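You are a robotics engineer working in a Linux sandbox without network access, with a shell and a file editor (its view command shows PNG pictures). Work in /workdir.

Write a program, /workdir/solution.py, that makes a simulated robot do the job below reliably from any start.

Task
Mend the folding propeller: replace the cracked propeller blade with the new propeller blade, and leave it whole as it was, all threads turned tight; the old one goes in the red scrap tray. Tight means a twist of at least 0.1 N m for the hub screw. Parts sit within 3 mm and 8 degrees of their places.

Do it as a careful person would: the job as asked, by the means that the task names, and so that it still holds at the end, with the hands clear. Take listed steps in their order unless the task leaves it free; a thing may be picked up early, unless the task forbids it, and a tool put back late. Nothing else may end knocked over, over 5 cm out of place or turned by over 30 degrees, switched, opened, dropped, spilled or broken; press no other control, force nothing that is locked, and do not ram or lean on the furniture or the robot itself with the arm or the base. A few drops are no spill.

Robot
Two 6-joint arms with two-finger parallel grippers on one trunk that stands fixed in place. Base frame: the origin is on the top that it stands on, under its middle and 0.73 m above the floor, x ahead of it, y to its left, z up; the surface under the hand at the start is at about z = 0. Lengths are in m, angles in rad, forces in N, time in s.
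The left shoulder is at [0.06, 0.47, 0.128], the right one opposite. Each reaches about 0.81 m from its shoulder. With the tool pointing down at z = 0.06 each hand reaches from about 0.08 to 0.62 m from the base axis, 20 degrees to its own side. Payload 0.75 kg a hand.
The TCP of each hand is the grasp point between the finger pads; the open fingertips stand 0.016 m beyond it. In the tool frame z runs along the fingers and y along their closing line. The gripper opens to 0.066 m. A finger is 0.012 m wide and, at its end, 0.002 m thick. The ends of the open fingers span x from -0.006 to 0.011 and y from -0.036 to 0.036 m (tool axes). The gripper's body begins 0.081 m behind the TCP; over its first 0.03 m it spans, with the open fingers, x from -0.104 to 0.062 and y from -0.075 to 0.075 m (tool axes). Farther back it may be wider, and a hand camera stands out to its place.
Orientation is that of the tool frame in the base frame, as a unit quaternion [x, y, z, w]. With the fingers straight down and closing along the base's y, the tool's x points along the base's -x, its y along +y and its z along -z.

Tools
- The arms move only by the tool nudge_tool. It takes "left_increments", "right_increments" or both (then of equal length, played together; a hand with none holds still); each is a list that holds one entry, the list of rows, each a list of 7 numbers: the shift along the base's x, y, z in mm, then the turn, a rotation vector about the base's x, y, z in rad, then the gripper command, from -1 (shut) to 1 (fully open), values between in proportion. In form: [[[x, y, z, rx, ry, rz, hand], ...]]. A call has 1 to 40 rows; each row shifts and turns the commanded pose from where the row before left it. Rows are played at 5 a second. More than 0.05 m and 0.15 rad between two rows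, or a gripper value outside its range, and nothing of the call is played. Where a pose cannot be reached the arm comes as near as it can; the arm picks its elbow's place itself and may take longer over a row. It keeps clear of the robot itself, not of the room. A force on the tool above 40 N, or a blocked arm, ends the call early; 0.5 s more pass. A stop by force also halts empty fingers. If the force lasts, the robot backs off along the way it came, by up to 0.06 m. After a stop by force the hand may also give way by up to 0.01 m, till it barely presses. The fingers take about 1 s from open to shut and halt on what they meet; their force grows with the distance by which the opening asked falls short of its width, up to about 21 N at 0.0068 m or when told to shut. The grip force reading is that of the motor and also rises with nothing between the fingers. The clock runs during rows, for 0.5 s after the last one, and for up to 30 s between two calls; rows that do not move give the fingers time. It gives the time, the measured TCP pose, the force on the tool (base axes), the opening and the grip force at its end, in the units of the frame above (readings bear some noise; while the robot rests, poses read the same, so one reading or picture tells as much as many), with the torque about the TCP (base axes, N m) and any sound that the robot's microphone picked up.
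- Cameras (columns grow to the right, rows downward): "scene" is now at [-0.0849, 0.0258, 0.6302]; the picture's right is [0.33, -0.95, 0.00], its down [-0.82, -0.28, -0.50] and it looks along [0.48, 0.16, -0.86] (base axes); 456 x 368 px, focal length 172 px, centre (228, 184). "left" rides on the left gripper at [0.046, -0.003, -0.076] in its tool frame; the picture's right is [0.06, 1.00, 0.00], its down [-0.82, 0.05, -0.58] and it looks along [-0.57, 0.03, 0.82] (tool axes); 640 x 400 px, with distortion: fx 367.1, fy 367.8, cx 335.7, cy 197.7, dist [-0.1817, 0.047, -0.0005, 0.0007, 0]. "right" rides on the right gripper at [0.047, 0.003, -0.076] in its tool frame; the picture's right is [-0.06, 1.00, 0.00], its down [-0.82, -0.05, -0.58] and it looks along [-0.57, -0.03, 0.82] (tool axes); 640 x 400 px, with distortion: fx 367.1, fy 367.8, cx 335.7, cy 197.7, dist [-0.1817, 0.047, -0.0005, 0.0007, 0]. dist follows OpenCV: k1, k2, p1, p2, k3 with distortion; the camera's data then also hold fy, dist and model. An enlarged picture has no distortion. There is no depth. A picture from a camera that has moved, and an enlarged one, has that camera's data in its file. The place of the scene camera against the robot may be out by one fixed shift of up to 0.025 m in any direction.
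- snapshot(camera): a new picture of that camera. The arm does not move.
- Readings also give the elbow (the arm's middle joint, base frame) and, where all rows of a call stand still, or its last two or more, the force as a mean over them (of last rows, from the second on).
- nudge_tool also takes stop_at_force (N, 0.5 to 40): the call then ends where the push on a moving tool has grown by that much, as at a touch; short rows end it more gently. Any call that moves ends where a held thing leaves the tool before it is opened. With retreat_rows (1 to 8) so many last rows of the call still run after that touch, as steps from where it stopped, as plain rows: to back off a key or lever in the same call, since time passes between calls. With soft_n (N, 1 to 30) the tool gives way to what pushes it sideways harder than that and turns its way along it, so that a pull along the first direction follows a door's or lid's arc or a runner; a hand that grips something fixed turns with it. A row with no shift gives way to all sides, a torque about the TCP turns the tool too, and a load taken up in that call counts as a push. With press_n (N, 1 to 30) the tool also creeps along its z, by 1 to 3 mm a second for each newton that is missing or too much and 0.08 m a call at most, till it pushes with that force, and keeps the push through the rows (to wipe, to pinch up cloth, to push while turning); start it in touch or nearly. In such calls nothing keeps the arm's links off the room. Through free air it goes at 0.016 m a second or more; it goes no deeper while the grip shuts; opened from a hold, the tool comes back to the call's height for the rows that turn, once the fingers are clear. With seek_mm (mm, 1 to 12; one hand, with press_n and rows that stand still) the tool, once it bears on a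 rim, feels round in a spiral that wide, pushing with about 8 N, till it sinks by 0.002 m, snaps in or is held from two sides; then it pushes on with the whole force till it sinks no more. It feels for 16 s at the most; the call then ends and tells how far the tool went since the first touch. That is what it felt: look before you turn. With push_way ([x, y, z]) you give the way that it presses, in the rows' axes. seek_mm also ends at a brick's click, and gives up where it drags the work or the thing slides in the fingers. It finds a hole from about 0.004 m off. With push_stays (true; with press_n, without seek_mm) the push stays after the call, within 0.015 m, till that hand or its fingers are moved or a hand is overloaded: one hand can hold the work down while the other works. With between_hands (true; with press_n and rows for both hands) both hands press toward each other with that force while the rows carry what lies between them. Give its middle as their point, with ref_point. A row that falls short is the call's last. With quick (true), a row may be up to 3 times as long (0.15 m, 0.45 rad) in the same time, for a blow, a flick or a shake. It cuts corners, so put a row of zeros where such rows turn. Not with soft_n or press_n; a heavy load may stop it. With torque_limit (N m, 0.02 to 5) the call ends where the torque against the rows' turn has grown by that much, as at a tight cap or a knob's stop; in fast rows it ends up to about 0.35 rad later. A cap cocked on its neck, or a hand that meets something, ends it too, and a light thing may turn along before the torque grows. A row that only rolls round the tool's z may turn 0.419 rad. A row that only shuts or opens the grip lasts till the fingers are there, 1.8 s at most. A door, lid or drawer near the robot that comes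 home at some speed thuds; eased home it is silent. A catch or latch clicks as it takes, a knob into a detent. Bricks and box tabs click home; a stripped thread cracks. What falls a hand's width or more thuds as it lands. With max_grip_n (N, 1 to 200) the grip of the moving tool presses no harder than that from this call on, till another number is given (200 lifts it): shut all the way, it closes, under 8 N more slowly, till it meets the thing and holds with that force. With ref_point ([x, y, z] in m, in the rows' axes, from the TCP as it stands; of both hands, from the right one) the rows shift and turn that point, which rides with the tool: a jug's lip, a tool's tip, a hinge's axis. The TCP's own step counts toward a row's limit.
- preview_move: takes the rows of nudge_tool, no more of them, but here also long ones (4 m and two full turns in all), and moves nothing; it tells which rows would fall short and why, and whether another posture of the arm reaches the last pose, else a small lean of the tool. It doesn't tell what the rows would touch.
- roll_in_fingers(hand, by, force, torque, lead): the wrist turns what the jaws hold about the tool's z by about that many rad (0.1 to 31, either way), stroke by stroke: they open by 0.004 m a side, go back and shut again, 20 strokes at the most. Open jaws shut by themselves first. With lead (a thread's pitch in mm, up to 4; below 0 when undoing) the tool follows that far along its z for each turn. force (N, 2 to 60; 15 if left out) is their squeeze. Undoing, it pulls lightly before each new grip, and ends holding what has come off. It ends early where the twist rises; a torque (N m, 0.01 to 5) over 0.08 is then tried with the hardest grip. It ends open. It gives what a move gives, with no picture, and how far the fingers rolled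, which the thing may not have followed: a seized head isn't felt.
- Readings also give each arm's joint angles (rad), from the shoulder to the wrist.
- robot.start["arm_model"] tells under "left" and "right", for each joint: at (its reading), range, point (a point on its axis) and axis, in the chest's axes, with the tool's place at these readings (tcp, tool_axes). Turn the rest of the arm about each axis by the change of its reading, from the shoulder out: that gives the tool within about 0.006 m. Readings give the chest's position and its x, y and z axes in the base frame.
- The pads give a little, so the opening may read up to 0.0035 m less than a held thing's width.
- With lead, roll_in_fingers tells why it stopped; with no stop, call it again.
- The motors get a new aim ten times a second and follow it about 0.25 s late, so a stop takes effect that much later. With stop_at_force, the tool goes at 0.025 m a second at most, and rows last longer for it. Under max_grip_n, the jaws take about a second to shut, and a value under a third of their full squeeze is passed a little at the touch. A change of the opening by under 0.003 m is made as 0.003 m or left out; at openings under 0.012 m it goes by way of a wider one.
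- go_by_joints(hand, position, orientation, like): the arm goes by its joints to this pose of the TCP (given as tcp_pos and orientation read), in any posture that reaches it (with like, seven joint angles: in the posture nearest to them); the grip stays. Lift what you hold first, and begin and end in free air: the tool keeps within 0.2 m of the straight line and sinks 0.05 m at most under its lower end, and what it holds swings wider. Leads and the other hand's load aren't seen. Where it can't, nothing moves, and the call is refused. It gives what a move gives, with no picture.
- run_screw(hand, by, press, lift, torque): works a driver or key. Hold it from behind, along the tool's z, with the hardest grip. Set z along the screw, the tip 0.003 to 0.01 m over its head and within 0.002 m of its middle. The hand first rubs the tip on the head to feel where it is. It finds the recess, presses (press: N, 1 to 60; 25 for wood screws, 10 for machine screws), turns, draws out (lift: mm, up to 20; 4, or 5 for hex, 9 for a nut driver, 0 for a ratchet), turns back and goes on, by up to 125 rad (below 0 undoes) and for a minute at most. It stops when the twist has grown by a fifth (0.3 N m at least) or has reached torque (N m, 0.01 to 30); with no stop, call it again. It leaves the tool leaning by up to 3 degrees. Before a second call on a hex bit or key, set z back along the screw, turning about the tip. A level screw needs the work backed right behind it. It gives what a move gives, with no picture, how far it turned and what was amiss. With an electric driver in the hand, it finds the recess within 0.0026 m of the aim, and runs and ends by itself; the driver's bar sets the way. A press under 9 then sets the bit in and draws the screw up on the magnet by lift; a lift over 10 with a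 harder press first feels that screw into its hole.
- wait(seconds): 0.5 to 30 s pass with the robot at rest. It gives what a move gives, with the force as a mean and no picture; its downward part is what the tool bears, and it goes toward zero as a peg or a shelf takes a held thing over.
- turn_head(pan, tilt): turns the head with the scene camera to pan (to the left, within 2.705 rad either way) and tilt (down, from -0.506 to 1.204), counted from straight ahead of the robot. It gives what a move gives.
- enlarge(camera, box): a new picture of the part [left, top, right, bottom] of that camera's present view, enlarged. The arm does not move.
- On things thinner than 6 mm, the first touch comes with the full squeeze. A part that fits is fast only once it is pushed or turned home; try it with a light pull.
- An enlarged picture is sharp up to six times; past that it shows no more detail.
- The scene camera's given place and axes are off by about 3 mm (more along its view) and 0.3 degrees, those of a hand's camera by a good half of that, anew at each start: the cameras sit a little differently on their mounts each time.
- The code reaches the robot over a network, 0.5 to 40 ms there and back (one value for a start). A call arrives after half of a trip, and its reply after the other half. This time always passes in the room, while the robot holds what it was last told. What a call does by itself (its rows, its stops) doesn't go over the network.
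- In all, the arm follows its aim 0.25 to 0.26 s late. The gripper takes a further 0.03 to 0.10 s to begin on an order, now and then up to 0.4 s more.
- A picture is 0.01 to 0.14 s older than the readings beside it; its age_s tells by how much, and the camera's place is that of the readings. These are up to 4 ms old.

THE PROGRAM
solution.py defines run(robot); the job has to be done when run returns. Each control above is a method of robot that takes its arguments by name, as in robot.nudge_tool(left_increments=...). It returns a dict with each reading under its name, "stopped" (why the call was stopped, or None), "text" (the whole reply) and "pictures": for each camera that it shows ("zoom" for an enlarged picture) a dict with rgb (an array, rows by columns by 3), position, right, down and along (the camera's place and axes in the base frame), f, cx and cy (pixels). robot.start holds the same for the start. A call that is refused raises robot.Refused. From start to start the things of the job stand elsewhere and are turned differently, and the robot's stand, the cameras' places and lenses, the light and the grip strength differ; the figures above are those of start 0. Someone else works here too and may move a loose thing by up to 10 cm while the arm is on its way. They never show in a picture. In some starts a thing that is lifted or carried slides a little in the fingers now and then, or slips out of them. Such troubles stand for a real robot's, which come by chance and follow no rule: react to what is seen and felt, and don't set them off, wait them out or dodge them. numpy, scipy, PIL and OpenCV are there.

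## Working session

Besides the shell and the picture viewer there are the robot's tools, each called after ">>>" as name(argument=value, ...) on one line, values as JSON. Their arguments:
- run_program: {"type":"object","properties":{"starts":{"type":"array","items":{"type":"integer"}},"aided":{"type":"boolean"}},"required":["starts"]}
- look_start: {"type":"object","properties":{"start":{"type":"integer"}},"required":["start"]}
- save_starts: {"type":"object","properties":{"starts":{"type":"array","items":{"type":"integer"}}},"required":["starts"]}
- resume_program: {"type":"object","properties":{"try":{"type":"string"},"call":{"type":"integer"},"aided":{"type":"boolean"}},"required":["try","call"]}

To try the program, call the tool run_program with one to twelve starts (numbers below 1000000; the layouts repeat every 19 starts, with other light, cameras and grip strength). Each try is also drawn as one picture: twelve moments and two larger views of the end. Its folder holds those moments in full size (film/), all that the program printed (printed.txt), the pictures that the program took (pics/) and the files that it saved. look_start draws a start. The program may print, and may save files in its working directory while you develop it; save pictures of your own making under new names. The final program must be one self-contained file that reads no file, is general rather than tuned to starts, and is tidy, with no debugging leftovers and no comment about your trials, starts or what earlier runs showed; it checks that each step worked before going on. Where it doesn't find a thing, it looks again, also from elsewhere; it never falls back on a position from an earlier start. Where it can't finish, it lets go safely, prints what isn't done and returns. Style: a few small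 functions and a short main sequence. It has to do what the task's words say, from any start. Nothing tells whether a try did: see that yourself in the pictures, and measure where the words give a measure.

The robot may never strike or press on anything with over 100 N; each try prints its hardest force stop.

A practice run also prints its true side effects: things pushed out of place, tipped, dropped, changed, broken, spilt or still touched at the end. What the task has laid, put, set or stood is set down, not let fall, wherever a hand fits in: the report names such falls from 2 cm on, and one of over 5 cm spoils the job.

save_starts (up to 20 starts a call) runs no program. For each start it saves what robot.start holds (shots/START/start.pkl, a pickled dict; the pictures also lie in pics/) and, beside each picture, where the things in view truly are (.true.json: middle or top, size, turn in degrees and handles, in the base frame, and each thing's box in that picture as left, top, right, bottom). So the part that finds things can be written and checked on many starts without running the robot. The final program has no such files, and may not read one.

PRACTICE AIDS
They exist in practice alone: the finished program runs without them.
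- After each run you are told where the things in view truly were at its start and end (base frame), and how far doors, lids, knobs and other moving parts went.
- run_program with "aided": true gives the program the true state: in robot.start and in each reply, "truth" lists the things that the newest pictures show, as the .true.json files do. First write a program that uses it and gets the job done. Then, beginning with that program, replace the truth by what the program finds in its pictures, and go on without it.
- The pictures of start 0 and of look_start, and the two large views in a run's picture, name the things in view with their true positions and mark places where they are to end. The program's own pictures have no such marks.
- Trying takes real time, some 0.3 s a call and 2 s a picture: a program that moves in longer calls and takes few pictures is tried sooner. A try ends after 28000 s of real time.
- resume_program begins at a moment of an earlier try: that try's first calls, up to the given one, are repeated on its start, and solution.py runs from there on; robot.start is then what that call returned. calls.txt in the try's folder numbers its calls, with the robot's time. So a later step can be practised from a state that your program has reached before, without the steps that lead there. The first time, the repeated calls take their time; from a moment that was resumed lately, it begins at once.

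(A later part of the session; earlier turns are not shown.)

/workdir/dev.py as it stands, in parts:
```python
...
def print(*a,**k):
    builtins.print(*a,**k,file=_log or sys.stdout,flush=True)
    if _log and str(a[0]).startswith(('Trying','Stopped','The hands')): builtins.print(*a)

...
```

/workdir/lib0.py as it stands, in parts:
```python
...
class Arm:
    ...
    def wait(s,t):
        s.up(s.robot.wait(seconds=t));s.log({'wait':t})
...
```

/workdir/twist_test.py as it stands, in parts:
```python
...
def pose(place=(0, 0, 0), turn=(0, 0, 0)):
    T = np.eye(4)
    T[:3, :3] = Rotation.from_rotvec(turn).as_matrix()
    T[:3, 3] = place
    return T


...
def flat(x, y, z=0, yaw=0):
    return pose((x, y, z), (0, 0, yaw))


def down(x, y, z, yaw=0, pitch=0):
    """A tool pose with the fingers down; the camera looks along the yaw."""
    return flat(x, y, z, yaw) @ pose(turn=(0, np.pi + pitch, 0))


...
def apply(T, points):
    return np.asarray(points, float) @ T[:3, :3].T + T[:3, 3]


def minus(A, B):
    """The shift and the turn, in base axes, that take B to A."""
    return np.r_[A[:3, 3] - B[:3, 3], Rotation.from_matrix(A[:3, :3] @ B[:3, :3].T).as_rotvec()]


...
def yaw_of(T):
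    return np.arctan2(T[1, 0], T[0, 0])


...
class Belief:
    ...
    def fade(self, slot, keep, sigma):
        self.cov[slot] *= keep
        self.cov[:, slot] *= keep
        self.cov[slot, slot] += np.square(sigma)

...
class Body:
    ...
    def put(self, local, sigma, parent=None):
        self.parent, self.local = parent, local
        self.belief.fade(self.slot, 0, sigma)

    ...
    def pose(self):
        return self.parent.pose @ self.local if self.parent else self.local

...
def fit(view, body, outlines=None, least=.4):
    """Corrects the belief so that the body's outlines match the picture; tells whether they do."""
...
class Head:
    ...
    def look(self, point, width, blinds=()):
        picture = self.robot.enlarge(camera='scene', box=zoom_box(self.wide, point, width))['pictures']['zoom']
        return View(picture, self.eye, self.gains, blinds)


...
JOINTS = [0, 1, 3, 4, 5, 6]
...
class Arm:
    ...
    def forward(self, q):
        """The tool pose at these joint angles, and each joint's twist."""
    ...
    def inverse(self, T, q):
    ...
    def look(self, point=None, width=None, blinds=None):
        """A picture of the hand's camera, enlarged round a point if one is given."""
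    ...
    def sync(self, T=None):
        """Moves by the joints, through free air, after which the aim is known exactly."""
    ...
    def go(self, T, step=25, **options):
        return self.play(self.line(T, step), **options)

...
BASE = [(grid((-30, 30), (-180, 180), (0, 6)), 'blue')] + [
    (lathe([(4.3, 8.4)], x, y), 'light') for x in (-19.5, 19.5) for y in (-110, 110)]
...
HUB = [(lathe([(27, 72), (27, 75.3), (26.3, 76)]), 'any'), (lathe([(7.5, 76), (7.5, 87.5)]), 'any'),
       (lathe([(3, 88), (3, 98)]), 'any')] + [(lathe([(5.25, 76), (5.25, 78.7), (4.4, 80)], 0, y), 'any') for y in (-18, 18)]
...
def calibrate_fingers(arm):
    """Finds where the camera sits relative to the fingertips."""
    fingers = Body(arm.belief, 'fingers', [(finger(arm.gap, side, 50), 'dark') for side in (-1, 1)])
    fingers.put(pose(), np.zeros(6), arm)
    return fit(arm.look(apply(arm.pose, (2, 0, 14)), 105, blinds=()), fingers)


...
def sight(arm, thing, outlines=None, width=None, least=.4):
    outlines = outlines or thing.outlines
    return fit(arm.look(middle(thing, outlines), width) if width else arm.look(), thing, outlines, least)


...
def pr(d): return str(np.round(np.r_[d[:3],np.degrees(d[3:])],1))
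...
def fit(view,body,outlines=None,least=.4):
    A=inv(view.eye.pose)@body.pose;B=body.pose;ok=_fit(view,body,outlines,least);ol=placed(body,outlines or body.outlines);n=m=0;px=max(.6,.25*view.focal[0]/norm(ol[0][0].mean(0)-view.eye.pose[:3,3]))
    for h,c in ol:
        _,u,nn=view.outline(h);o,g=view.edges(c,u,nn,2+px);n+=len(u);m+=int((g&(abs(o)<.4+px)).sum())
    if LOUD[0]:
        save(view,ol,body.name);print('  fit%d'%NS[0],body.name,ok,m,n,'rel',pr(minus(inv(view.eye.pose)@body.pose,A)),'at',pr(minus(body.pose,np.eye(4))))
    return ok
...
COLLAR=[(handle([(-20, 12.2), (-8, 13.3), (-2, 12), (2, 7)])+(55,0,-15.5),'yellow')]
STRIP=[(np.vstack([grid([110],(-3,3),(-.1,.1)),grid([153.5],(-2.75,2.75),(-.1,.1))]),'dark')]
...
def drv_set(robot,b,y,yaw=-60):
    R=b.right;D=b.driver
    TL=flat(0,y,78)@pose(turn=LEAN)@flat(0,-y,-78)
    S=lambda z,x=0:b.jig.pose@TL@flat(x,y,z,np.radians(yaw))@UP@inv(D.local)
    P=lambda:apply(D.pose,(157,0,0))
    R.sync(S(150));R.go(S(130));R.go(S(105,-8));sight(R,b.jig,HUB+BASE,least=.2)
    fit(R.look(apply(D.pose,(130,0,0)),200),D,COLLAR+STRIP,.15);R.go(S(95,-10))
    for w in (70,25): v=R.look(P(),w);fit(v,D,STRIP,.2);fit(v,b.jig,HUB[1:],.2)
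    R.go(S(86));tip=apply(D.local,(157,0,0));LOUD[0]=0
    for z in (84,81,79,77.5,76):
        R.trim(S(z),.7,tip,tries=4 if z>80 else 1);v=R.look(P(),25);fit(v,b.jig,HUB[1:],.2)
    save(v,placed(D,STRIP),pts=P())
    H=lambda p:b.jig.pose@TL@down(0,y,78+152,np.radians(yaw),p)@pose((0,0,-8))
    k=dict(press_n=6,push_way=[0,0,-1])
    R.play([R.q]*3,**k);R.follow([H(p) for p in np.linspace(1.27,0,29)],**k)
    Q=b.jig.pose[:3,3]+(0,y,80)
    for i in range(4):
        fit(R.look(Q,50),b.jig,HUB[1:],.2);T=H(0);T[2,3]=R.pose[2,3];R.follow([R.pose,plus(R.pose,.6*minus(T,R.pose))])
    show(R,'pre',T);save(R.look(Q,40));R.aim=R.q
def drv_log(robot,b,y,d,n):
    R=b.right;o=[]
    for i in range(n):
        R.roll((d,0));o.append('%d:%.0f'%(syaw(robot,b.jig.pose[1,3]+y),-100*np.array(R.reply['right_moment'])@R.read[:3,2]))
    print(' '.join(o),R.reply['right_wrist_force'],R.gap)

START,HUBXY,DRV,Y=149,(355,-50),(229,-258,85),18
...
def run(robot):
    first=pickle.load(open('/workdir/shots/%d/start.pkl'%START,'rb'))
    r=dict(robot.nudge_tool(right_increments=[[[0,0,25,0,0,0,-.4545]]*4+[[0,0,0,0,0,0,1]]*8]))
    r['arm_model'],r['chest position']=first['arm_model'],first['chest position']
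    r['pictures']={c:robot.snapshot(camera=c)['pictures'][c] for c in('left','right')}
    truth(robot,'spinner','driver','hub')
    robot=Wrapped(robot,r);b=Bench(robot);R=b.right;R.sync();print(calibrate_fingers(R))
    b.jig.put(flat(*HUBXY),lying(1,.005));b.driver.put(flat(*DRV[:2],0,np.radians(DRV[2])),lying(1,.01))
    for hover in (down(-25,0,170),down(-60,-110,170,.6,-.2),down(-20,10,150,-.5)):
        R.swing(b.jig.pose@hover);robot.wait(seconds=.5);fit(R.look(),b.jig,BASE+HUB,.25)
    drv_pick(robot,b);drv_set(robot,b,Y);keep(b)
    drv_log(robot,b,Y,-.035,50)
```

View /workdir/chk/m.png

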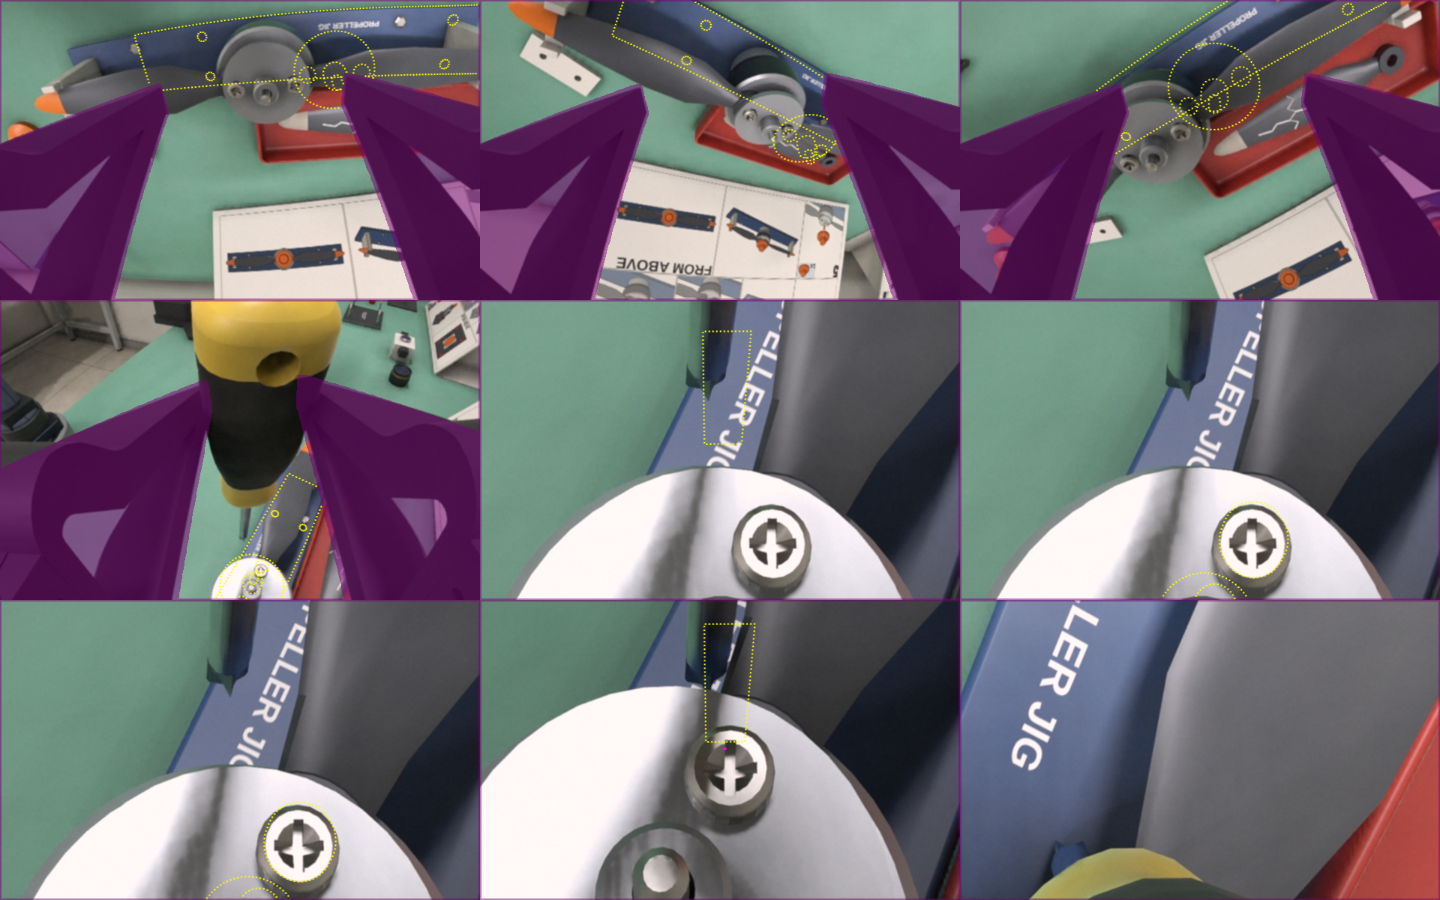

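```bash
cd /workdir && python - <<'E'
s=open('twist_test.py').read()
s=s.replace("    r=dict(robot.nudge_tool(right_inc","    q0=np.array(robot.start['right_joint angles'])[JOINTS]\n    r=dict(robot.nudge_tool(right_inc")
s=s.replace("R.sync();print(calibrate_fingers(R))","""R.sync();print(calibrate_fingers(R))
    T0=R.forward(q0)[0];K=down(HUBXY[0],HUBXY[1]+Y,93,yaw_of(T0)+np.pi)@pose((1,0,0));print('read-known',pr(minus(T0,K)))
    R.error[:6]=R.inverse(K,q0)-q0;print(R.error[:6]);b.belief.fade(R.slot[:6],0,np.array([.008,.008,.008,.012,.012,.04]))""")
s=s.replace("fit(R.look(),b.jig,BASE+HUB,.25)","assert fit(R.look(),b.jig,BASE+HUB,.25)")
open('twist_test.py','w').write(s)
E
cp twist_test.py solution.py
```

```text
(no output)
```

>>> resume_program(try="111_start149", call=1137, aided=true)

```text
start 149: the program ran to its end; ended at 1500 s after 181 calls; force stops 0; side effects: pr driver is still touched; picture: runs/114_start149/film.png
truly, at the start (base frame, m): propeller blade middle [0.355, 0.046, 0.067], turned 90.0 degrees; propeller blade middle [0.175, 0.003, 0.005], turned -171.0 degrees; hub plate middle [0.355, -0.05, 0.08], turned -90.0 degrees; spinner cap middle [0.355, -0.05, 0.094], turned -90.0 degrees; cracked propeller blade middle [0.355, -0.146, 0.067], turned -90.0 degrees; scrap top [0.424, 0.05, 0.004], turned -90.0 degrees; red scrap tray middle [0.424, 0.05, 0.011], turned -90.0 degrees; screw block middle [0.433, -0.214, 0.004], turned -109.0 degrees; cross screwdriver middle [0.229, -0.258, 0.015], turned 85.0 degrees; propeller leaflet middle [0.626, 0.082, 0.133], turned -86.0 degrees; lens cap middle [0.275, 0.405, 0.006], turned -90.0 degrees; camera lens middle [0.46, 0.405, 0.015], turned -90.0 degrees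; large silver thumb nut middle [0.275, 0.48, 0.007], turned -90.0 degrees; gimbal yoke middle [0.62, -0.38, 0.033], turned -92.0 degrees
truly, at the end (base frame, m): propeller blade middle [0.356, 0.046, 0.067], turned 89.0 degrees; propeller blade middle [0.354, -0.146, 0.067], turned -91.0 degrees; hub plate middle [0.355, -0.049, 0.08], turned -93.0 degrees; hub screw middle [0.355, -0.032, 0.073], turned -65.0 degrees; hub screw middle [0.355, -0.068, 0.073], turned -26.0 degrees; spinner cap middle [0.42, -0.344, 0.018], turned -89.0 degrees; cracked propeller blade middle [0.425, 0.046, 0.009], turned -90.0 degrees; scrap top [0.424, 0.05, 0.004], turned -91.0 degrees; cross screwdriver middle [0.337, -0.044, 0.143], turned -157.0 degrees; lens cap middle [0.275, 0.405, 0.006], turned -90.0 degrees; red scrap tray middle [0.424, 0.05, 0.011], turned -91.0 degrees; large silver thumb nut middle [0.275, 0.48, 0.007], turned -90.0 degrees; camera lens middle [0.46, 0.405, 0.015], turned -90.0 degrees; screw block middle [0.433, -0.214, 0.004], turned -109.0 degrees; pan motor middle [0.275, 0.555, 0.01], turned -90.0 degrees; survey camera middle [0.46, 0.515, 0.022], turned -90.0 degrees
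   T hub plate [0.355, -0.049, 0.08] yaw -93.0 tilt 0 [0.072, 0.088]
   T hub screw [0.355, -0.032, 0.073] yaw -65.0 tilt 0 [0.065, 0.08]
   T hub screw [0.355, -0.068, 0.073] yaw -26.0 tilt 0 [0.065, 0.08]
   T spinner cap [0.42, -0.344, 0.018] yaw -89.0 tilt 0 [0.0, 0.035]
  fit1 fingers True 142 153 rel [ 0.3 -2.  -3.1  0.   0.  -0. ] at [ 354.7  -30.9  196.6  -83.9 -157.8   -1.7]
True
read-known [-0.4 -1.4 -0.1  1.   0.9  0. ]
[ 0.009  0.011 -0.02  -0.023  0.014  0.013]
  fit2 jig True 248 420 rel [ 6.4 -0.1 -3.2 -0.5  2.2 -2.1] at [354.8 -49.9  -0.   -0.   -0.    0. ]
  fit3 jig True 115 241 rel [ 1.2  1.3 -0.5 -0.2  0.1 -0. ] at [354.7 -49.9  -0.   -0.   -0.   -0. ]
  fit4 jig True 134 305 rel [-0.1  0.2  0.9 -0.1 -0.  -0. ] at [354.7 -49.9  -0.   -0.   -0.   -0. ]
  fit5 screwdriver True 84 193 rel [ 1.4 -0.5  1.8  0.2 -0.3  0.7] at [ 228.9 -256.1   -0.1    0.    -0.    84.3]
pre r t1429 [ -0.8 -13.1  33.   -0.7   0.1   0.6] F [0.6 0.8 5.4] gap 65.9  
  fit6 screwdriver True 90 214 rel [-0.9 -0.9  1.5  0.1 -0.   0.2] at [ 230.6 -254.9   -0.1    0.    -0.    84.2]
shut r t1434 [-2.5 -1.  -2.7 -0.4  0.4  0.1] F [-5.2 -3.5  6.6] gap 32.0  
  fit7 jig True 108 180 rel [ 4.6 -2.3 -1.4  0.3  0.4 -0.4] at [355.  -49.6   0.1   0.   -0.1   0. ]
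  fit8 screwdriver True 39 114 rel [ 0.4  0.1  0.4 -2.4 -4.4  3.5] at [331.8 -50.3 251.6  47.3  81.6 -46.6]
  fit9 screwdriver True 22 85 rel [-0.  -0.2  0.1 -0.3  0.  -0. ] at [332.5 -49.4 250.   52.2  79.8 -41. ]
  fit10 jig True 83 123 rel [ 0.4  1.4 -0.2 -0.1  0.1  0.1] at [355.  -49.7   0.1   0.   -0.1   0. ]
  fit11 screwdriver True 24 91 rel [-0. -0.  0. -0.  0. -0.] at [331.6 -49.1 250.6  52.2  80.  -40.8]
  fit12 jig True 88 122 rel [ 0.2  0.2 -0.1 -0.   0.   0. ] at [355.  -49.7   0.1   0.   -0.1   0. ]
pre r t1463 [  2.5   0.9 -13.7  -1.1   0.6  -0.1] F [-2.  -3.8  0.3] gap 30.2  
-65:-2 -65:-3 -65:-3 -65:-1 -65:-0 -65:0 -65:-2 -65:-3 -65:-4 -65:-5 -65:-1 -65:-1 -65:-3 -65:-2 -65:-1 -65:-3 -65:2 -65:-3 -65:-2 -65:-2 -65:1 -65:-2 -65:-5 -65:-5 -65:-3 -65:-1 -65:-7 -65:-5 -65:-3 -65:2 -65:1 -65:-3 -65:-2 -65:-3 -65:-2 -65:1 -65:-2 -65:-10 -65:-7 -65:-2 -65:1 -65:0 -65:-2 -65:-8 -65:-5 -65:-8 -65:2 -65:-4 -65:-5 -65:-2 [1.7, 5.3, 3.9] 30.200000000000003
```

```bash
cd /workdir && cp solution_final_111.py solution.py && python - <<'E'
import cv2,glob,numpy as np
fs=sorted(glob.glob('runs/114_start149/v*.png'));print(fs)
ims=[cv2.resize(cv2.imread(f),(480,360)) for f in [fs[i] for i in (6,7,8,10,12,13)]]
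cv2.imwrite('chk/m.png',np.vstack([np.hstack(ims[i:i+3]) for i in (0,3)]))
E
```

```text
['runs/114_start149/v001_fingers.png', 'runs/114_start149/v002_jig.png', 'runs/114_start149/v003_jig.png', 'runs/114_start149/v004_jig.png', 'runs/114_start149/v005_screwdriver.png', 'runs/114_start149/v006_screwdriver.png', 'runs/114_start149/v007_jig.png', 'runs/114_start149/v008_screwdriver.png', 'runs/114_start149/v009_screwdriver.png', 'runs/114_start149/v010_jig.png', 'runs/114_start149/v011_screwdriver.png', 'runs/114_start149/v012_jig.png', 'runs/114_start149/v013_o.png', 'runs/114_start149/v014_o.png']
```

View /workdir/chk/m.png

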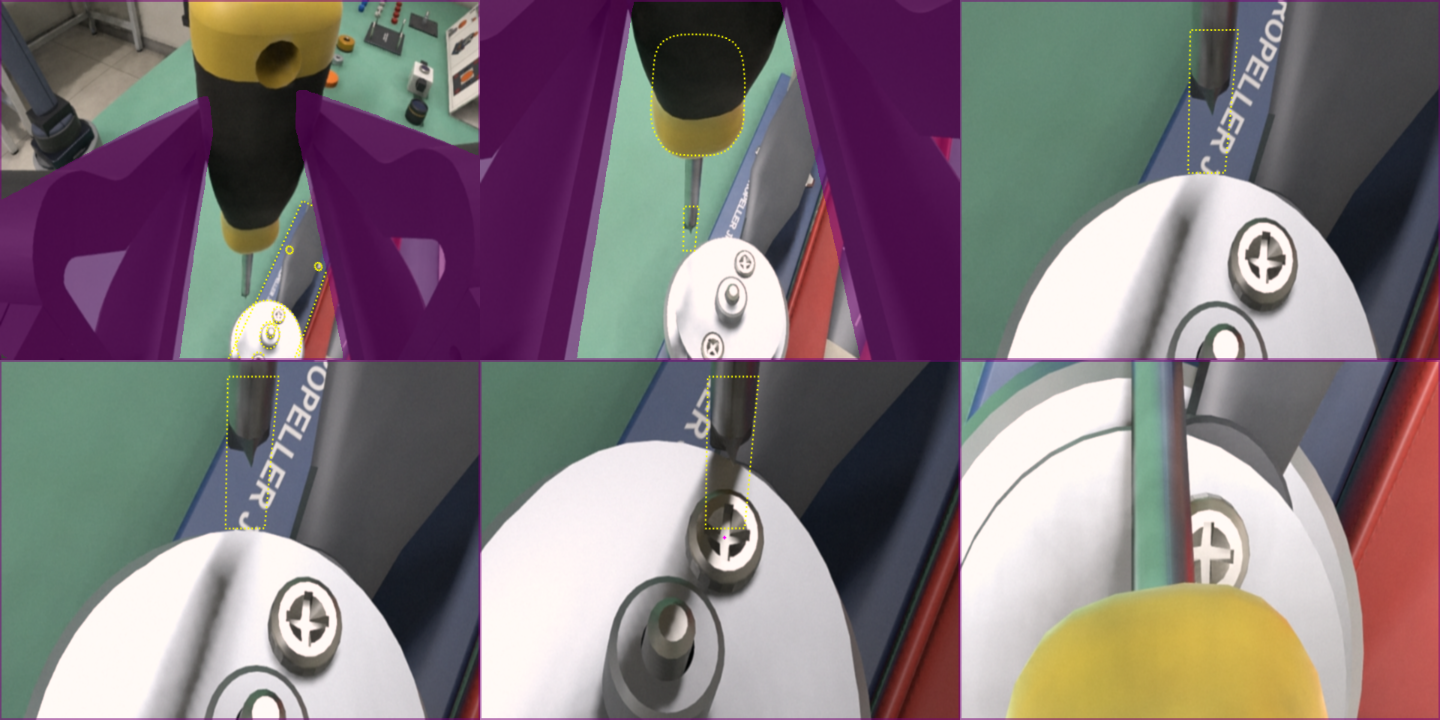

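```bash
cd /workdir && python - <<'E'
s=open('twist_test.py').read()
a=s.index("    R.sync(S(150));");b=s.index("    R.go(S(86));tip=")
s=s[:a]+"""    N=lambda z:flat(-2,-46,0)@S(z)
    R.sync(N(150));R.go(N(130));R.go(N(103));robot.wait(seconds=.5);sight(R,b.jig,HUB+BASE,least=.2)
    fit(R.look(apply(D.pose,(130,0,0)),200),D,COLLAR,.15);R.go(N(98));robot.wait(seconds=.5)
    D.put(D.local,(3,1,2,0,.06,.03),R)
    for w in (110,70,25): v=R.look(P(),w);fit(v,D,STRIP,.2);fit(v,b.jig,HUB[1:],.2)
    R.go(N(115));R.go(S(115));R.go(S(95));robot.wait(seconds=.5);fit(R.look(P(),70),b.jig,HUB[1:],.2)
"""+s[b:]
open('twist_test.py','w').write(s)
E
cp twist_test.py solution.py
```

```text
(no output)
```

>>> resume_program(try="111_start149", call=1137, aided=true)

```text
start 149: the program ran to its end; ended at 1505 s after 188 calls; force stops 0; side effects: pr driver is still touched; picture: runs/115_start149/film.png
truly, at the start (base frame, m): propeller blade middle [0.355, 0.046, 0.067], turned 90.0 degrees; propeller blade middle [0.175, 0.003, 0.005], turned -171.0 degrees; hub plate middle [0.355, -0.05, 0.08], turned -90.0 degrees; spinner cap middle [0.355, -0.05, 0.094], turned -90.0 degrees; cracked propeller blade middle [0.355, -0.146, 0.067], turned -90.0 degrees; scrap top [0.424, 0.05, 0.004], turned -90.0 degrees; red scrap tray middle [0.424, 0.05, 0.011], turned -90.0 degrees; screw block middle [0.433, -0.214, 0.004], turned -109.0 degrees; cross screwdriver middle [0.229, -0.258, 0.015], turned 85.0 degrees; propeller leaflet middle [0.626, 0.082, 0.133], turned -86.0 degrees; lens cap middle [0.275, 0.405, 0.006], turned -90.0 degrees; camera lens middle [0.46, 0.405, 0.015], turned -90.0 degrees; large silver thumb nut middle [0.275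, 0.48, 0.007], turned -90.0 degrees; gimbal yoke middle [0.62, -0.38, 0.033], turned -92.0 degrees
truly, at the end (base frame, m): propeller blade middle [0.355, 0.046, 0.067], turned 90.0 degrees; propeller blade middle [0.354, -0.146, 0.067], turned -91.0 degrees; hub plate middle [0.355, -0.049, 0.08], turned -93.0 degrees; hub screw middle [0.355, -0.032, 0.073], turned -65.0 degrees; hub screw middle [0.355, -0.068, 0.073], turned -26.0 degrees; spinner cap middle [0.42, -0.344, 0.018], turned -89.0 degrees; cracked propeller blade middle [0.425, 0.046, 0.009], turned -90.0 degrees; scrap top [0.424, 0.05, 0.004], turned -91.0 degrees; cross screwdriver middle [0.354, -0.041, 0.179], turned 54.0 degrees; lens cap middle [0.275, 0.405, 0.006], turned -90.0 degrees; red scrap tray middle [0.424, 0.05, 0.011], turned -91.0 degrees; large silver thumb nut middle [0.275, 0.48, 0.007], turned -90.0 degrees; camera lens middle [0.46, 0.405, 0.015], turned -90.0 degrees; screw block middle [0.433, -0.214, 0.004], turned -109.0 degrees; pan motor middle [0.275, 0.555, 0.01], turned -90.0 degrees; survey camera middle [0.46, 0.515, 0.022], turned -90.0 degrees
]
   T hub screw [0.355, -0.032, 0.073] yaw -65.0 tilt 0 [0.065, 0.08]
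   T hub screw [0.355, -0.068, 0.073] yaw -26.0 tilt 0 [0.065, 0.08]
   T spinner cap [0.42, -0.344, 0.018] yaw -89.0 tilt 0 [0.0, 0.035]
  fit1 fingers True 141 152 rel [ 0.3 -2.  -3.1  0.   0.  -0. ] at [ 355.1  -30.8  196.9  -83.9 -157.8   -1.9]
True
read-known [-0.4 -1.4 -0.1  1.   0.9  0. ]
[ 0.009  0.011 -0.02  -0.023  0.014  0.013]
  fit2 jig True 241 416 rel [ 6.5 -0.2 -3.1 -0.5  2.2 -2.1] at [354.9 -49.8   0.   -0.   -0.    0. ]
  fit3 jig True 118 243 rel [ 1.3  1.4 -0.6 -0.3  0.1 -0.1] at [354.7 -49.9   0.   -0.   -0.   -0. ]
  fit4 jig True 138 305 rel [-0.4  0.2  0.8 -0.1 -0.1 -0. ] at [354.7 -49.9   0.   -0.   -0.   -0.1]
  fit5 screwdriver True 86 192 rel [ 1.3 -0.5  1.6  0.2 -0.4  0.7] at [ 228.9 -256.2   -0.1   -0.     0.    84.2]
pre r t1429 [ -0.6 -13.5  32.   -0.4  -0.2   0.7] F [0.6 0.8 5.9] gap 65.9  
  fit6 screwdriver True 97 216 rel [-0.9 -1.1  1.6  0.2  0.1  0.1] at [ 230.7 -254.9   -0.1    0.    -0.    84.2]
shut r t1434 [-1.   0.1 -1.6 -0.1  0.3 -0.2] F [5.3 2.5 1. ] gap 32.0  
  fit7 jig True 122 189 rel [ 5.1 -2.4 -2.   0.3  0.5 -0.4] at [355.  -49.6   0.1  -0.   -0.1   0. ]
  fit8 screwdriver True 30 87 rel [-0.1  0.1  0.1 -0.3 -2.8  2.2] at [339.1 -97.9 252.2  49.8  82.  -44.4]
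  fit9 screwdriver True 37 50 rel [ 0.  -0.4 -0.5  1.3 -0.4  0.3] at [339.8 -96.6 253.   52.7  81.7 -40.5]
  fit10 jig True 117 149 rel [-0.   1.2  0.1 -0.1  0.   0.1] at [355.  -49.7   0.1  -0.   -0.1   0. ]
  fit11 screwdriver True 60 80 rel [ 0.1 -0.2 -0.7  0.  -0.   0. ] at [339.5 -96.7 254.5  52.7  81.8 -40.3]
  fit12 jig True 159 212 rel [ 0.   0.2 -0.2 -0.   0.  -0. ] at [355.  -49.7   0.1  -0.   -0.1   0. ]
  fit13 screwdriver True 63 85 rel [ 0.1 -0.2 -0.7  0.  -0.   0. ] at [339.6 -96.9 255.2  52.7  81.9 -40.3]
  fit14 jig True 164 221 rel [-0.   0.1 -0.1 -0.  -0.  -0. ] at [355.  -49.7   0.1  -0.   -0.1   0. ]
  fit15 jig True 102 170 rel [ 1.2 -0.3 -0.2  0.   0.2 -0. ] at [355.  -49.6   0.1  -0.   -0.1   0. ]
pre r t1468 [ 6.2 -4.1  0.2 -0.1 -0.5 -0.3] F [ -8.4 -11.2  10.2] gap 30.6  
-65:-2 -65:-3 -65:0 -65:1 -65:-2 -65:-4 -65:-5 -65:-4 -65:-4 -65:-4 -65:-3 -65:-5 -65:-5 -65:-2 -65:-5 -65:1 -65:1 -65:-1 -65:-3 -65:-7 -65:-8 -65:-4 -65:-2 -65:-3 -65:-1 -65:-10 -65:-6 -65:-4 -65:-5 -65:-0 -65:-2 -65:-4 -65:-3 -65:-1 -65:-5 -65:-4 -65:5 -65:-0 -65:-11 -65:-6 -65:-6 -65:-6 -65:-10 -65:-16 -65:-34 -65:-54 -65:-63 -65:-82 -65:-95 -65:-107 [3.6, 9.4, 20.8] 30.200000000000003
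```

```bash
cd /workdir && cp solution_final_111.py solution.py && python - <<'E'
import cv2,glob,numpy as np
d=sorted(glob.glob('runs/11*_start149'))[-1]
fs=sorted(glob.glob(d+'/v*.png'));print(fs[6:])
fs=[f for f in fs[7:] if 'jig' not in f][-6:]
ims=[cv2.resize(cv2.imread(f),(480,360)) for f in fs];ims+=[ims[-1]]*(6-len(ims))
cv2.imwrite('chk/m.png',np.vstack([np.hstack(ims[i:i+3]) for i in (0,3)]))
E
```

```text
['runs/115_start149/v007_jig.png', 'runs/115_start149/v008_screwdriver.png', 'runs/115_start149/v009_screwdriver.png', 'runs/115_start149/v010_jig.png', 'runs/115_start149/v011_screwdriver.png', 'runs/115_start149/v012_jig.png', 'runs/115_start149/v013_screwdriver.png', 'runs/115_start149/v014_jig.png', 'runs/115_start149/v015_jig.png', 'runs/115_start149/v016_o.png', 'runs/115_start149/v017_o.png']
```

View /workdir/chk/m.png

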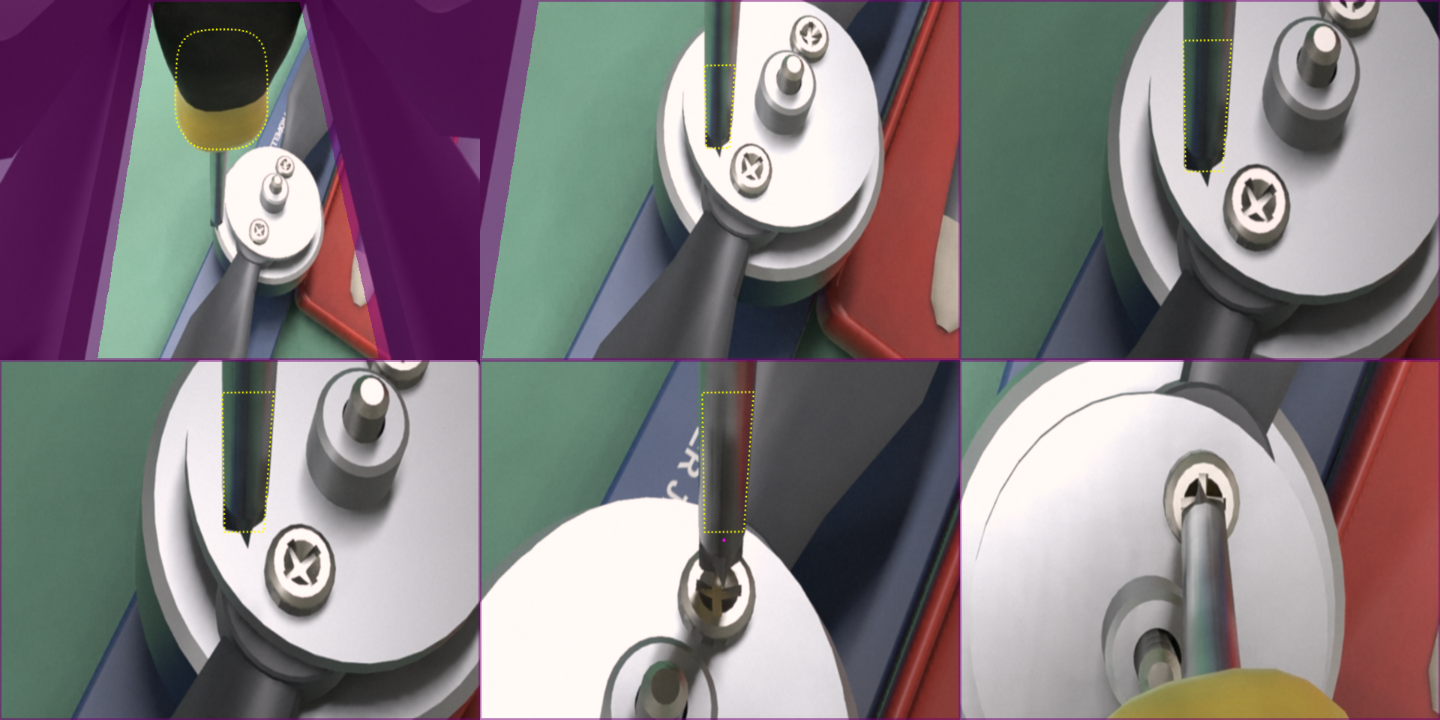

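```bash
cd /workdir && python - <<'E'
s=open('twist_test.py').read()
s=s.replace("    drv_log(robot,b,Y,-.035,50)","    for _ in range(5): drv_log(robot,b,Y,-.045,18);print('J6 %.2f'%R.q[5],R.limits[5])")
open('twist_test.py','w').write(s)
E
cp twist_test.py solution.py
```

```text
(no output)
```

>>> resume_program(try="111_start149", call=1137, aided=true)

```text
start 149: the program ran to its end; ended at 1534 s after 268 calls; force stops 0; side effects: pr driver is still touched; picture: runs/116_start149/film.png
truly, at the start (base frame, m): propeller blade middle [0.355, 0.046, 0.067], turned 90.0 degrees; propeller blade middle [0.175, 0.003, 0.005], turned -171.0 degrees; hub plate middle [0.355, -0.05, 0.08], turned -90.0 degrees; spinner cap middle [0.355, -0.05, 0.094], turned -90.0 degrees; cracked propeller blade middle [0.355, -0.146, 0.067], turned -90.0 degrees; scrap top [0.424, 0.05, 0.004], turned -90.0 degrees; red scrap tray middle [0.424, 0.05, 0.011], turned -90.0 degrees; screw block middle [0.433, -0.214, 0.004], turned -109.0 degrees; cross screwdriver middle [0.229, -0.258, 0.015], turned 85.0 degrees; propeller leaflet middle [0.626, 0.082, 0.133], turned -86.0 degrees; lens cap middle [0.275, 0.405, 0.006], turned -90.0 degrees; camera lens middle [0.46, 0.405, 0.015], turned -90.0 degrees; large silver thumb nut middle [0.275, 0.48, 0.007], turned -90.0 degrees; gimbal yoke middle [0.62, -0.38, 0.033], turned -92.0 degrees
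truly, at the end (base frame, m): propeller blade middle [0.355, 0.046, 0.067], turned 90.0 degrees; propeller blade middle [0.354, -0.146, 0.067], turned -91.0 degrees; hub plate middle [0.355, -0.049, 0.08], turned -93.0 degrees; hub screw middle [0.355, -0.032, 0.073], turned -65.0 degrees; hub screw middle [0.355, -0.068, 0.073], turned -26.0 degrees; spinner cap middle [0.42, -0.344, 0.018], turned -89.0 degrees; cracked propeller blade middle [0.425, 0.046, 0.009], turned -90.0 degrees; scrap top [0.424, 0.05, 0.004], turned -91.0 degrees; cross screwdriver middle [0.339, -0.037, 0.177], turned 87.0 degrees; lens cap middle [0.275, 0.405, 0.006], turned -90.0 degrees; red scrap tray middle [0.424, 0.05, 0.011], turned -91.0 degrees; large silver thumb nut middle [0.275, 0.48, 0.007], turned -90.0 degrees; camera lens middle [0.46, 0.405, 0.015], turned -90.0 degrees; screw block middle [0.433, -0.214, 0.004], turned -109.0 degrees; pan motor middle [0.275, 0.555, 0.01], turned -90.0 degrees; survey camera middle [0.46, 0.515, 0.022], turned -90.0 degrees
241 rel [ 1.3  1.4 -0.6 -0.3  0.2 -0.2] at [354.7 -49.9   0.   -0.   -0.   -0.1]
  fit4 jig True 143 307 rel [-0.3  0.4  0.6 -0.1 -0.1 -0. ] at [354.7 -49.9   0.   -0.   -0.   -0.1]
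  fit5 screwdriver True 86 192 rel [ 1.6 -0.7  1.7  0.2 -0.3  0.7] at [ 228.8 -256.1   -0.1    0.     0.    84.2]
pre r t1429 [ -0.7 -12.8  32.6  -0.4   0.3   0.9] F [-0.1 -0.3  4.6] gap 65.9  
  fit6 screwdriver True 92 214 rel [-1.4 -1.   1.5  0.1 -0.   0.2] at [ 230.7 -254.9   -0.2    0.    -0.    84.2]
shut r t1434 [-0.8  1.1 -0.8  0.5  0.1 -0.1] F [-0.6  0.9  2.9] gap 31.7  
  fit7 jig True 117 189 rel [ 5.2 -2.6 -2.1  0.3  0.5 -0.4] at [355.  -49.6   0.1  -0.   -0.1   0. ]
  fit8 screwdriver True 34 87 rel [-0.1 -0.6 -0.1  0.4 -2.6  2. ] at [338.9 -97.  254.   50.   82.8 -44.2]
  fit9 screwdriver True 36 51 rel [ 0.2 -0.3 -0.7  0.9 -0.4  0.3] at [340.3 -96.3 250.6  52.8  81.1 -40.9]
  fit10 jig True 115 150 rel [-0.   1.3  0.1 -0.1  0.   0.1] at [355.  -49.7   0.1  -0.   -0.1   0. ]
  fit11 screwdriver True 56 82 rel [ 0.1 -0.2 -1.1  0.1 -0.   0. ] at [340.1 -96.7 252.4  52.9  81.2 -40.8]
  fit12 jig True 121 182 rel [ 0.1  0.  -0.  -0.   0.   0. ] at [355.  -49.7   0.1  -0.   -0.1   0. ]
  fit13 screwdriver True 59 87 rel [ 0.1 -0.2 -0.9  0.  -0.   0. ] at [340.4 -97.  253.2  52.8  81.3 -40.8]
  fit14 jig True 115 174 rel [ 0.1 -0.  -0.1 -0.   0.  -0. ] at [355.  -49.7   0.1  -0.   -0.1   0. ]
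  fit15 jig True 104 168 rel [ 1.2  0.2 -0.2 -0.   0.2 -0. ] at [355.  -49.6   0.1  -0.   -0.1  -0. ]
pre r t1468 [ 9.1 -4.4 -0.2 -0.2 -0.7 -1. ] F [-1.  -5.3  9.2] gap 31.0  
-65:-7 -65:-7 -65:-4 -65:-6 -65:-6 -65:-5 -65:-10 -65:-10 -65:-8 -65:-10 -65:-10 -65:-6 -65:-5 -65:-6 -65:-8 -65:-14 -65:-6 -65:-9 [1.1, 0.7, 11.7] 30.200000000000003
J6 1.17 [-3.054  3.054]
-65:-8 -65:-5 -65:-6 -65:-8 -65:-11 -65:-2 -65:-3 -65:-5 -65:-5 -65:-4 -65:-3 -65:-4 -65:-6 -65:-5 -65:-4 -65:-4 -65:-7 -65:-5 [3.2, 7.5, 17.9] 30.200000000000003
J6 0.36 [-3.054  3.054]
-65:-5 -65:-9 -65:-7 -65:-2 -65:-3 -65:-3 -65:-7 -65:-4 -65:-3 -65:-5 -65:-3 -65:-7 -65:-4 -65:-0 -65:-4 -65:-5 -65:-4 -65:-2 [-0.5, 2.8, 15.1] 30.200000000000003
J6 -0.45 [-3.054  3.054]
-65:-5 -65:1 -65:-2 -65:-4 -65:-0 -65:-6 -65:2 -65:-0 -65:-1 -65:-1 -65:-1 -65:1 -65:-2 -65:-3 -65:0 -65:-3 -65:-5 -65:-4 [-2.9, -4.1, 11.2] 30.200000000000003
J6 -1.26 [-3.054  3.054]
-65:-5 -65:1 -65:-2 -65:3 -65:1 -65:-1 -65:-5 -65:-5 -65:-2 -65:-5 -65:-4 -65:-3 -65:-3 -65:-1 -65:-5 -65:-8 -65:-2 -65:-4 [-0.6, 1.2, 14.0] 29.9
J6 -2.09 [-3.054  3.054]
```

```bash
cd /workdir && cp solution_final_111.py solution.py && md5sum solution.py runs/111_start156/solution.py
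```

```text
ca71cbfc2464e0e328fd1ae606b95c58  solution.py
ca71cbfc2464e0e328fd1ae606b95c58  runs/111_start156/solution.py
```

```bash
cd /workdir && tail -3 runs/115_start149/calls.txt && cat > twist_more.py <<'E'
import numpy as np
from scipy.spatial.transform import Rotation
def run(robot):
    r=robot.wait(seconds=.5);o=[]
    for i in range(50):
        z=Rotation.from_quat(r['right_orientation']).as_matrix()[:,2]
        r=robot.nudge_tool(right_increments=[[[0,0,0,*map(float,-.045*z),-1]]])
        y=[int(a['yaw']) for a in robot.snapshot(camera='right')['truth'] if a['name']=='hub screw' and abs(a['centre'][1]+.032)<.012]
        o.append('%s:%.2f'%(y[0] if y else '?',np.array(r['right_moment'])@z))
    print(' '.join(o),r['right_joint angles'])
E
cp twist_more.py solution.py
```

```text
1323 1504.2 s snapshot
1324 1504.9 s nudge_tool
1325 1504.9 s snapshot
```

>>> resume_program(try="115_start149", call=1325, aided=true)

```text
start 149: the program ran to its end; ended at 1543 s after 101 calls; force stops 0; side effects: pr driver is still touched; picture: runs/117_start149/film.png
truly, at the start (base frame, m): propeller blade middle [0.355, 0.046, 0.067], turned 90.0 degrees; propeller blade middle [0.175, 0.003, 0.005], turned -171.0 degrees; hub plate middle [0.355, -0.05, 0.08], turned -90.0 degrees; spinner cap middle [0.355, -0.05, 0.094], turned -90.0 degrees; cracked propeller blade middle [0.355, -0.146, 0.067], turned -90.0 degrees; scrap top [0.424, 0.05, 0.004], turned -90.0 degrees; red scrap tray middle [0.424, 0.05, 0.011], turned -90.0 degrees; screw block middle [0.433, -0.214, 0.004], turned -109.0 degrees; cross screwdriver middle [0.229, -0.258, 0.015], turned 85.0 degrees; propeller leaflet middle [0.626, 0.082, 0.133], turned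 -86.0 degrees; lens cap middle [0.275, 0.405, 0.006], turned -90.0 degrees; camera lens middle [0.46, 0.405, 0.015], turned -90.0 degrees; large silver thumb nut middle [0.275, 0.48, 0.007], turned -90.0 degrees; gimbal yoke middle [0.62, -0.38, 0.033], turned -92.0 degrees
truly, at the end (base frame, m): propeller blade middle [0.355, 0.046, 0.067], turned 90.0 degrees; propeller blade middle [0.354, -0.146, 0.067], turned -91.0 degrees; hub plate middle [0.355, -0.049, 0.08], turned -93.0 degrees; hub screw middle [0.355, -0.032, 0.073], turned 72.0 degrees; hub screw middle [0.355, -0.068, 0.073], turned -26.0 degrees; spinner cap middle [0.42, -0.344, 0.018], turned -89.0 degrees; cracked propeller blade middle [0.425, 0.046, 0.009], turned -90.0 degrees; scrap top [0.424, 0.05, 0.004], turned -91.0 degrees; cross screwdriver middle [0.345, -0.039, 0.179], turned 85.0 degrees; lens cap middle [0.275, 0.405, 0.006], turned -90.0 degrees; red scrap tray middle [0.424, 0.05, 0.011], turned -91.0 degrees; large silver thumb nut middle [0.275, 0.48, 0.007], turned -90.0 degrees; camera lens middle [0.46, 0.405, 0.015], turned -90.0 degrees; screw block middle [0.433, -0.214, 0.004], turned -109.0 degrees; pan motor middle [0.275, 0.555, 0.01], turned -90.0 degrees; survey camera middle [0.46, 0.515, 0.022], turned -90.0 degrees
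-65:1.26 -62:1.27 -60:1.18 -57:1.17 -54:1.17 -52:1.16 -49:1.14 -46:1.12 -43:1.04 -41:1.01 -38:0.91 -35:0.93 -32:0.93 -29:0.88 -27:0.85 -24:0.75 -21:0.73 -18:0.69 -15:0.66 -12:0.63 -10:0.59 -7:0.59 -4:0.57 -1:0.51 2:0.52 4:0.47 7:0.44 10:0.41 13:0.37 16:0.36 19:0.33 21:0.37 24:0.39 27:0.34 30:0.32 32:0.25 35:0.22 38:0.20 41:0.17 44:0.12 47:0.15 50:0.05 53:0.10 56:0.09 58:0.10 61:0.08 64:0.11 66:0.07 69:0.10 72:0.08 [1.009, 0.417, 0.0, 0.991, -0.065, 1.538, -1.99]
```

```bash
cd /workdir && cp solution_final_111.py solution.py && md5sum solution.py runs/111_start156/solution.py
```

```text
ca71cbfc2464e0e328fd1ae606b95c58  solution.py
ca71cbfc2464e0e328fd1ae606b95c58  runs/111_start156/solution.py
```

```bash
cd /workdir; md5sum solution.py
```

```text
ca71cbfc2464e0e328fd1ae606b95c58  solution.py
```

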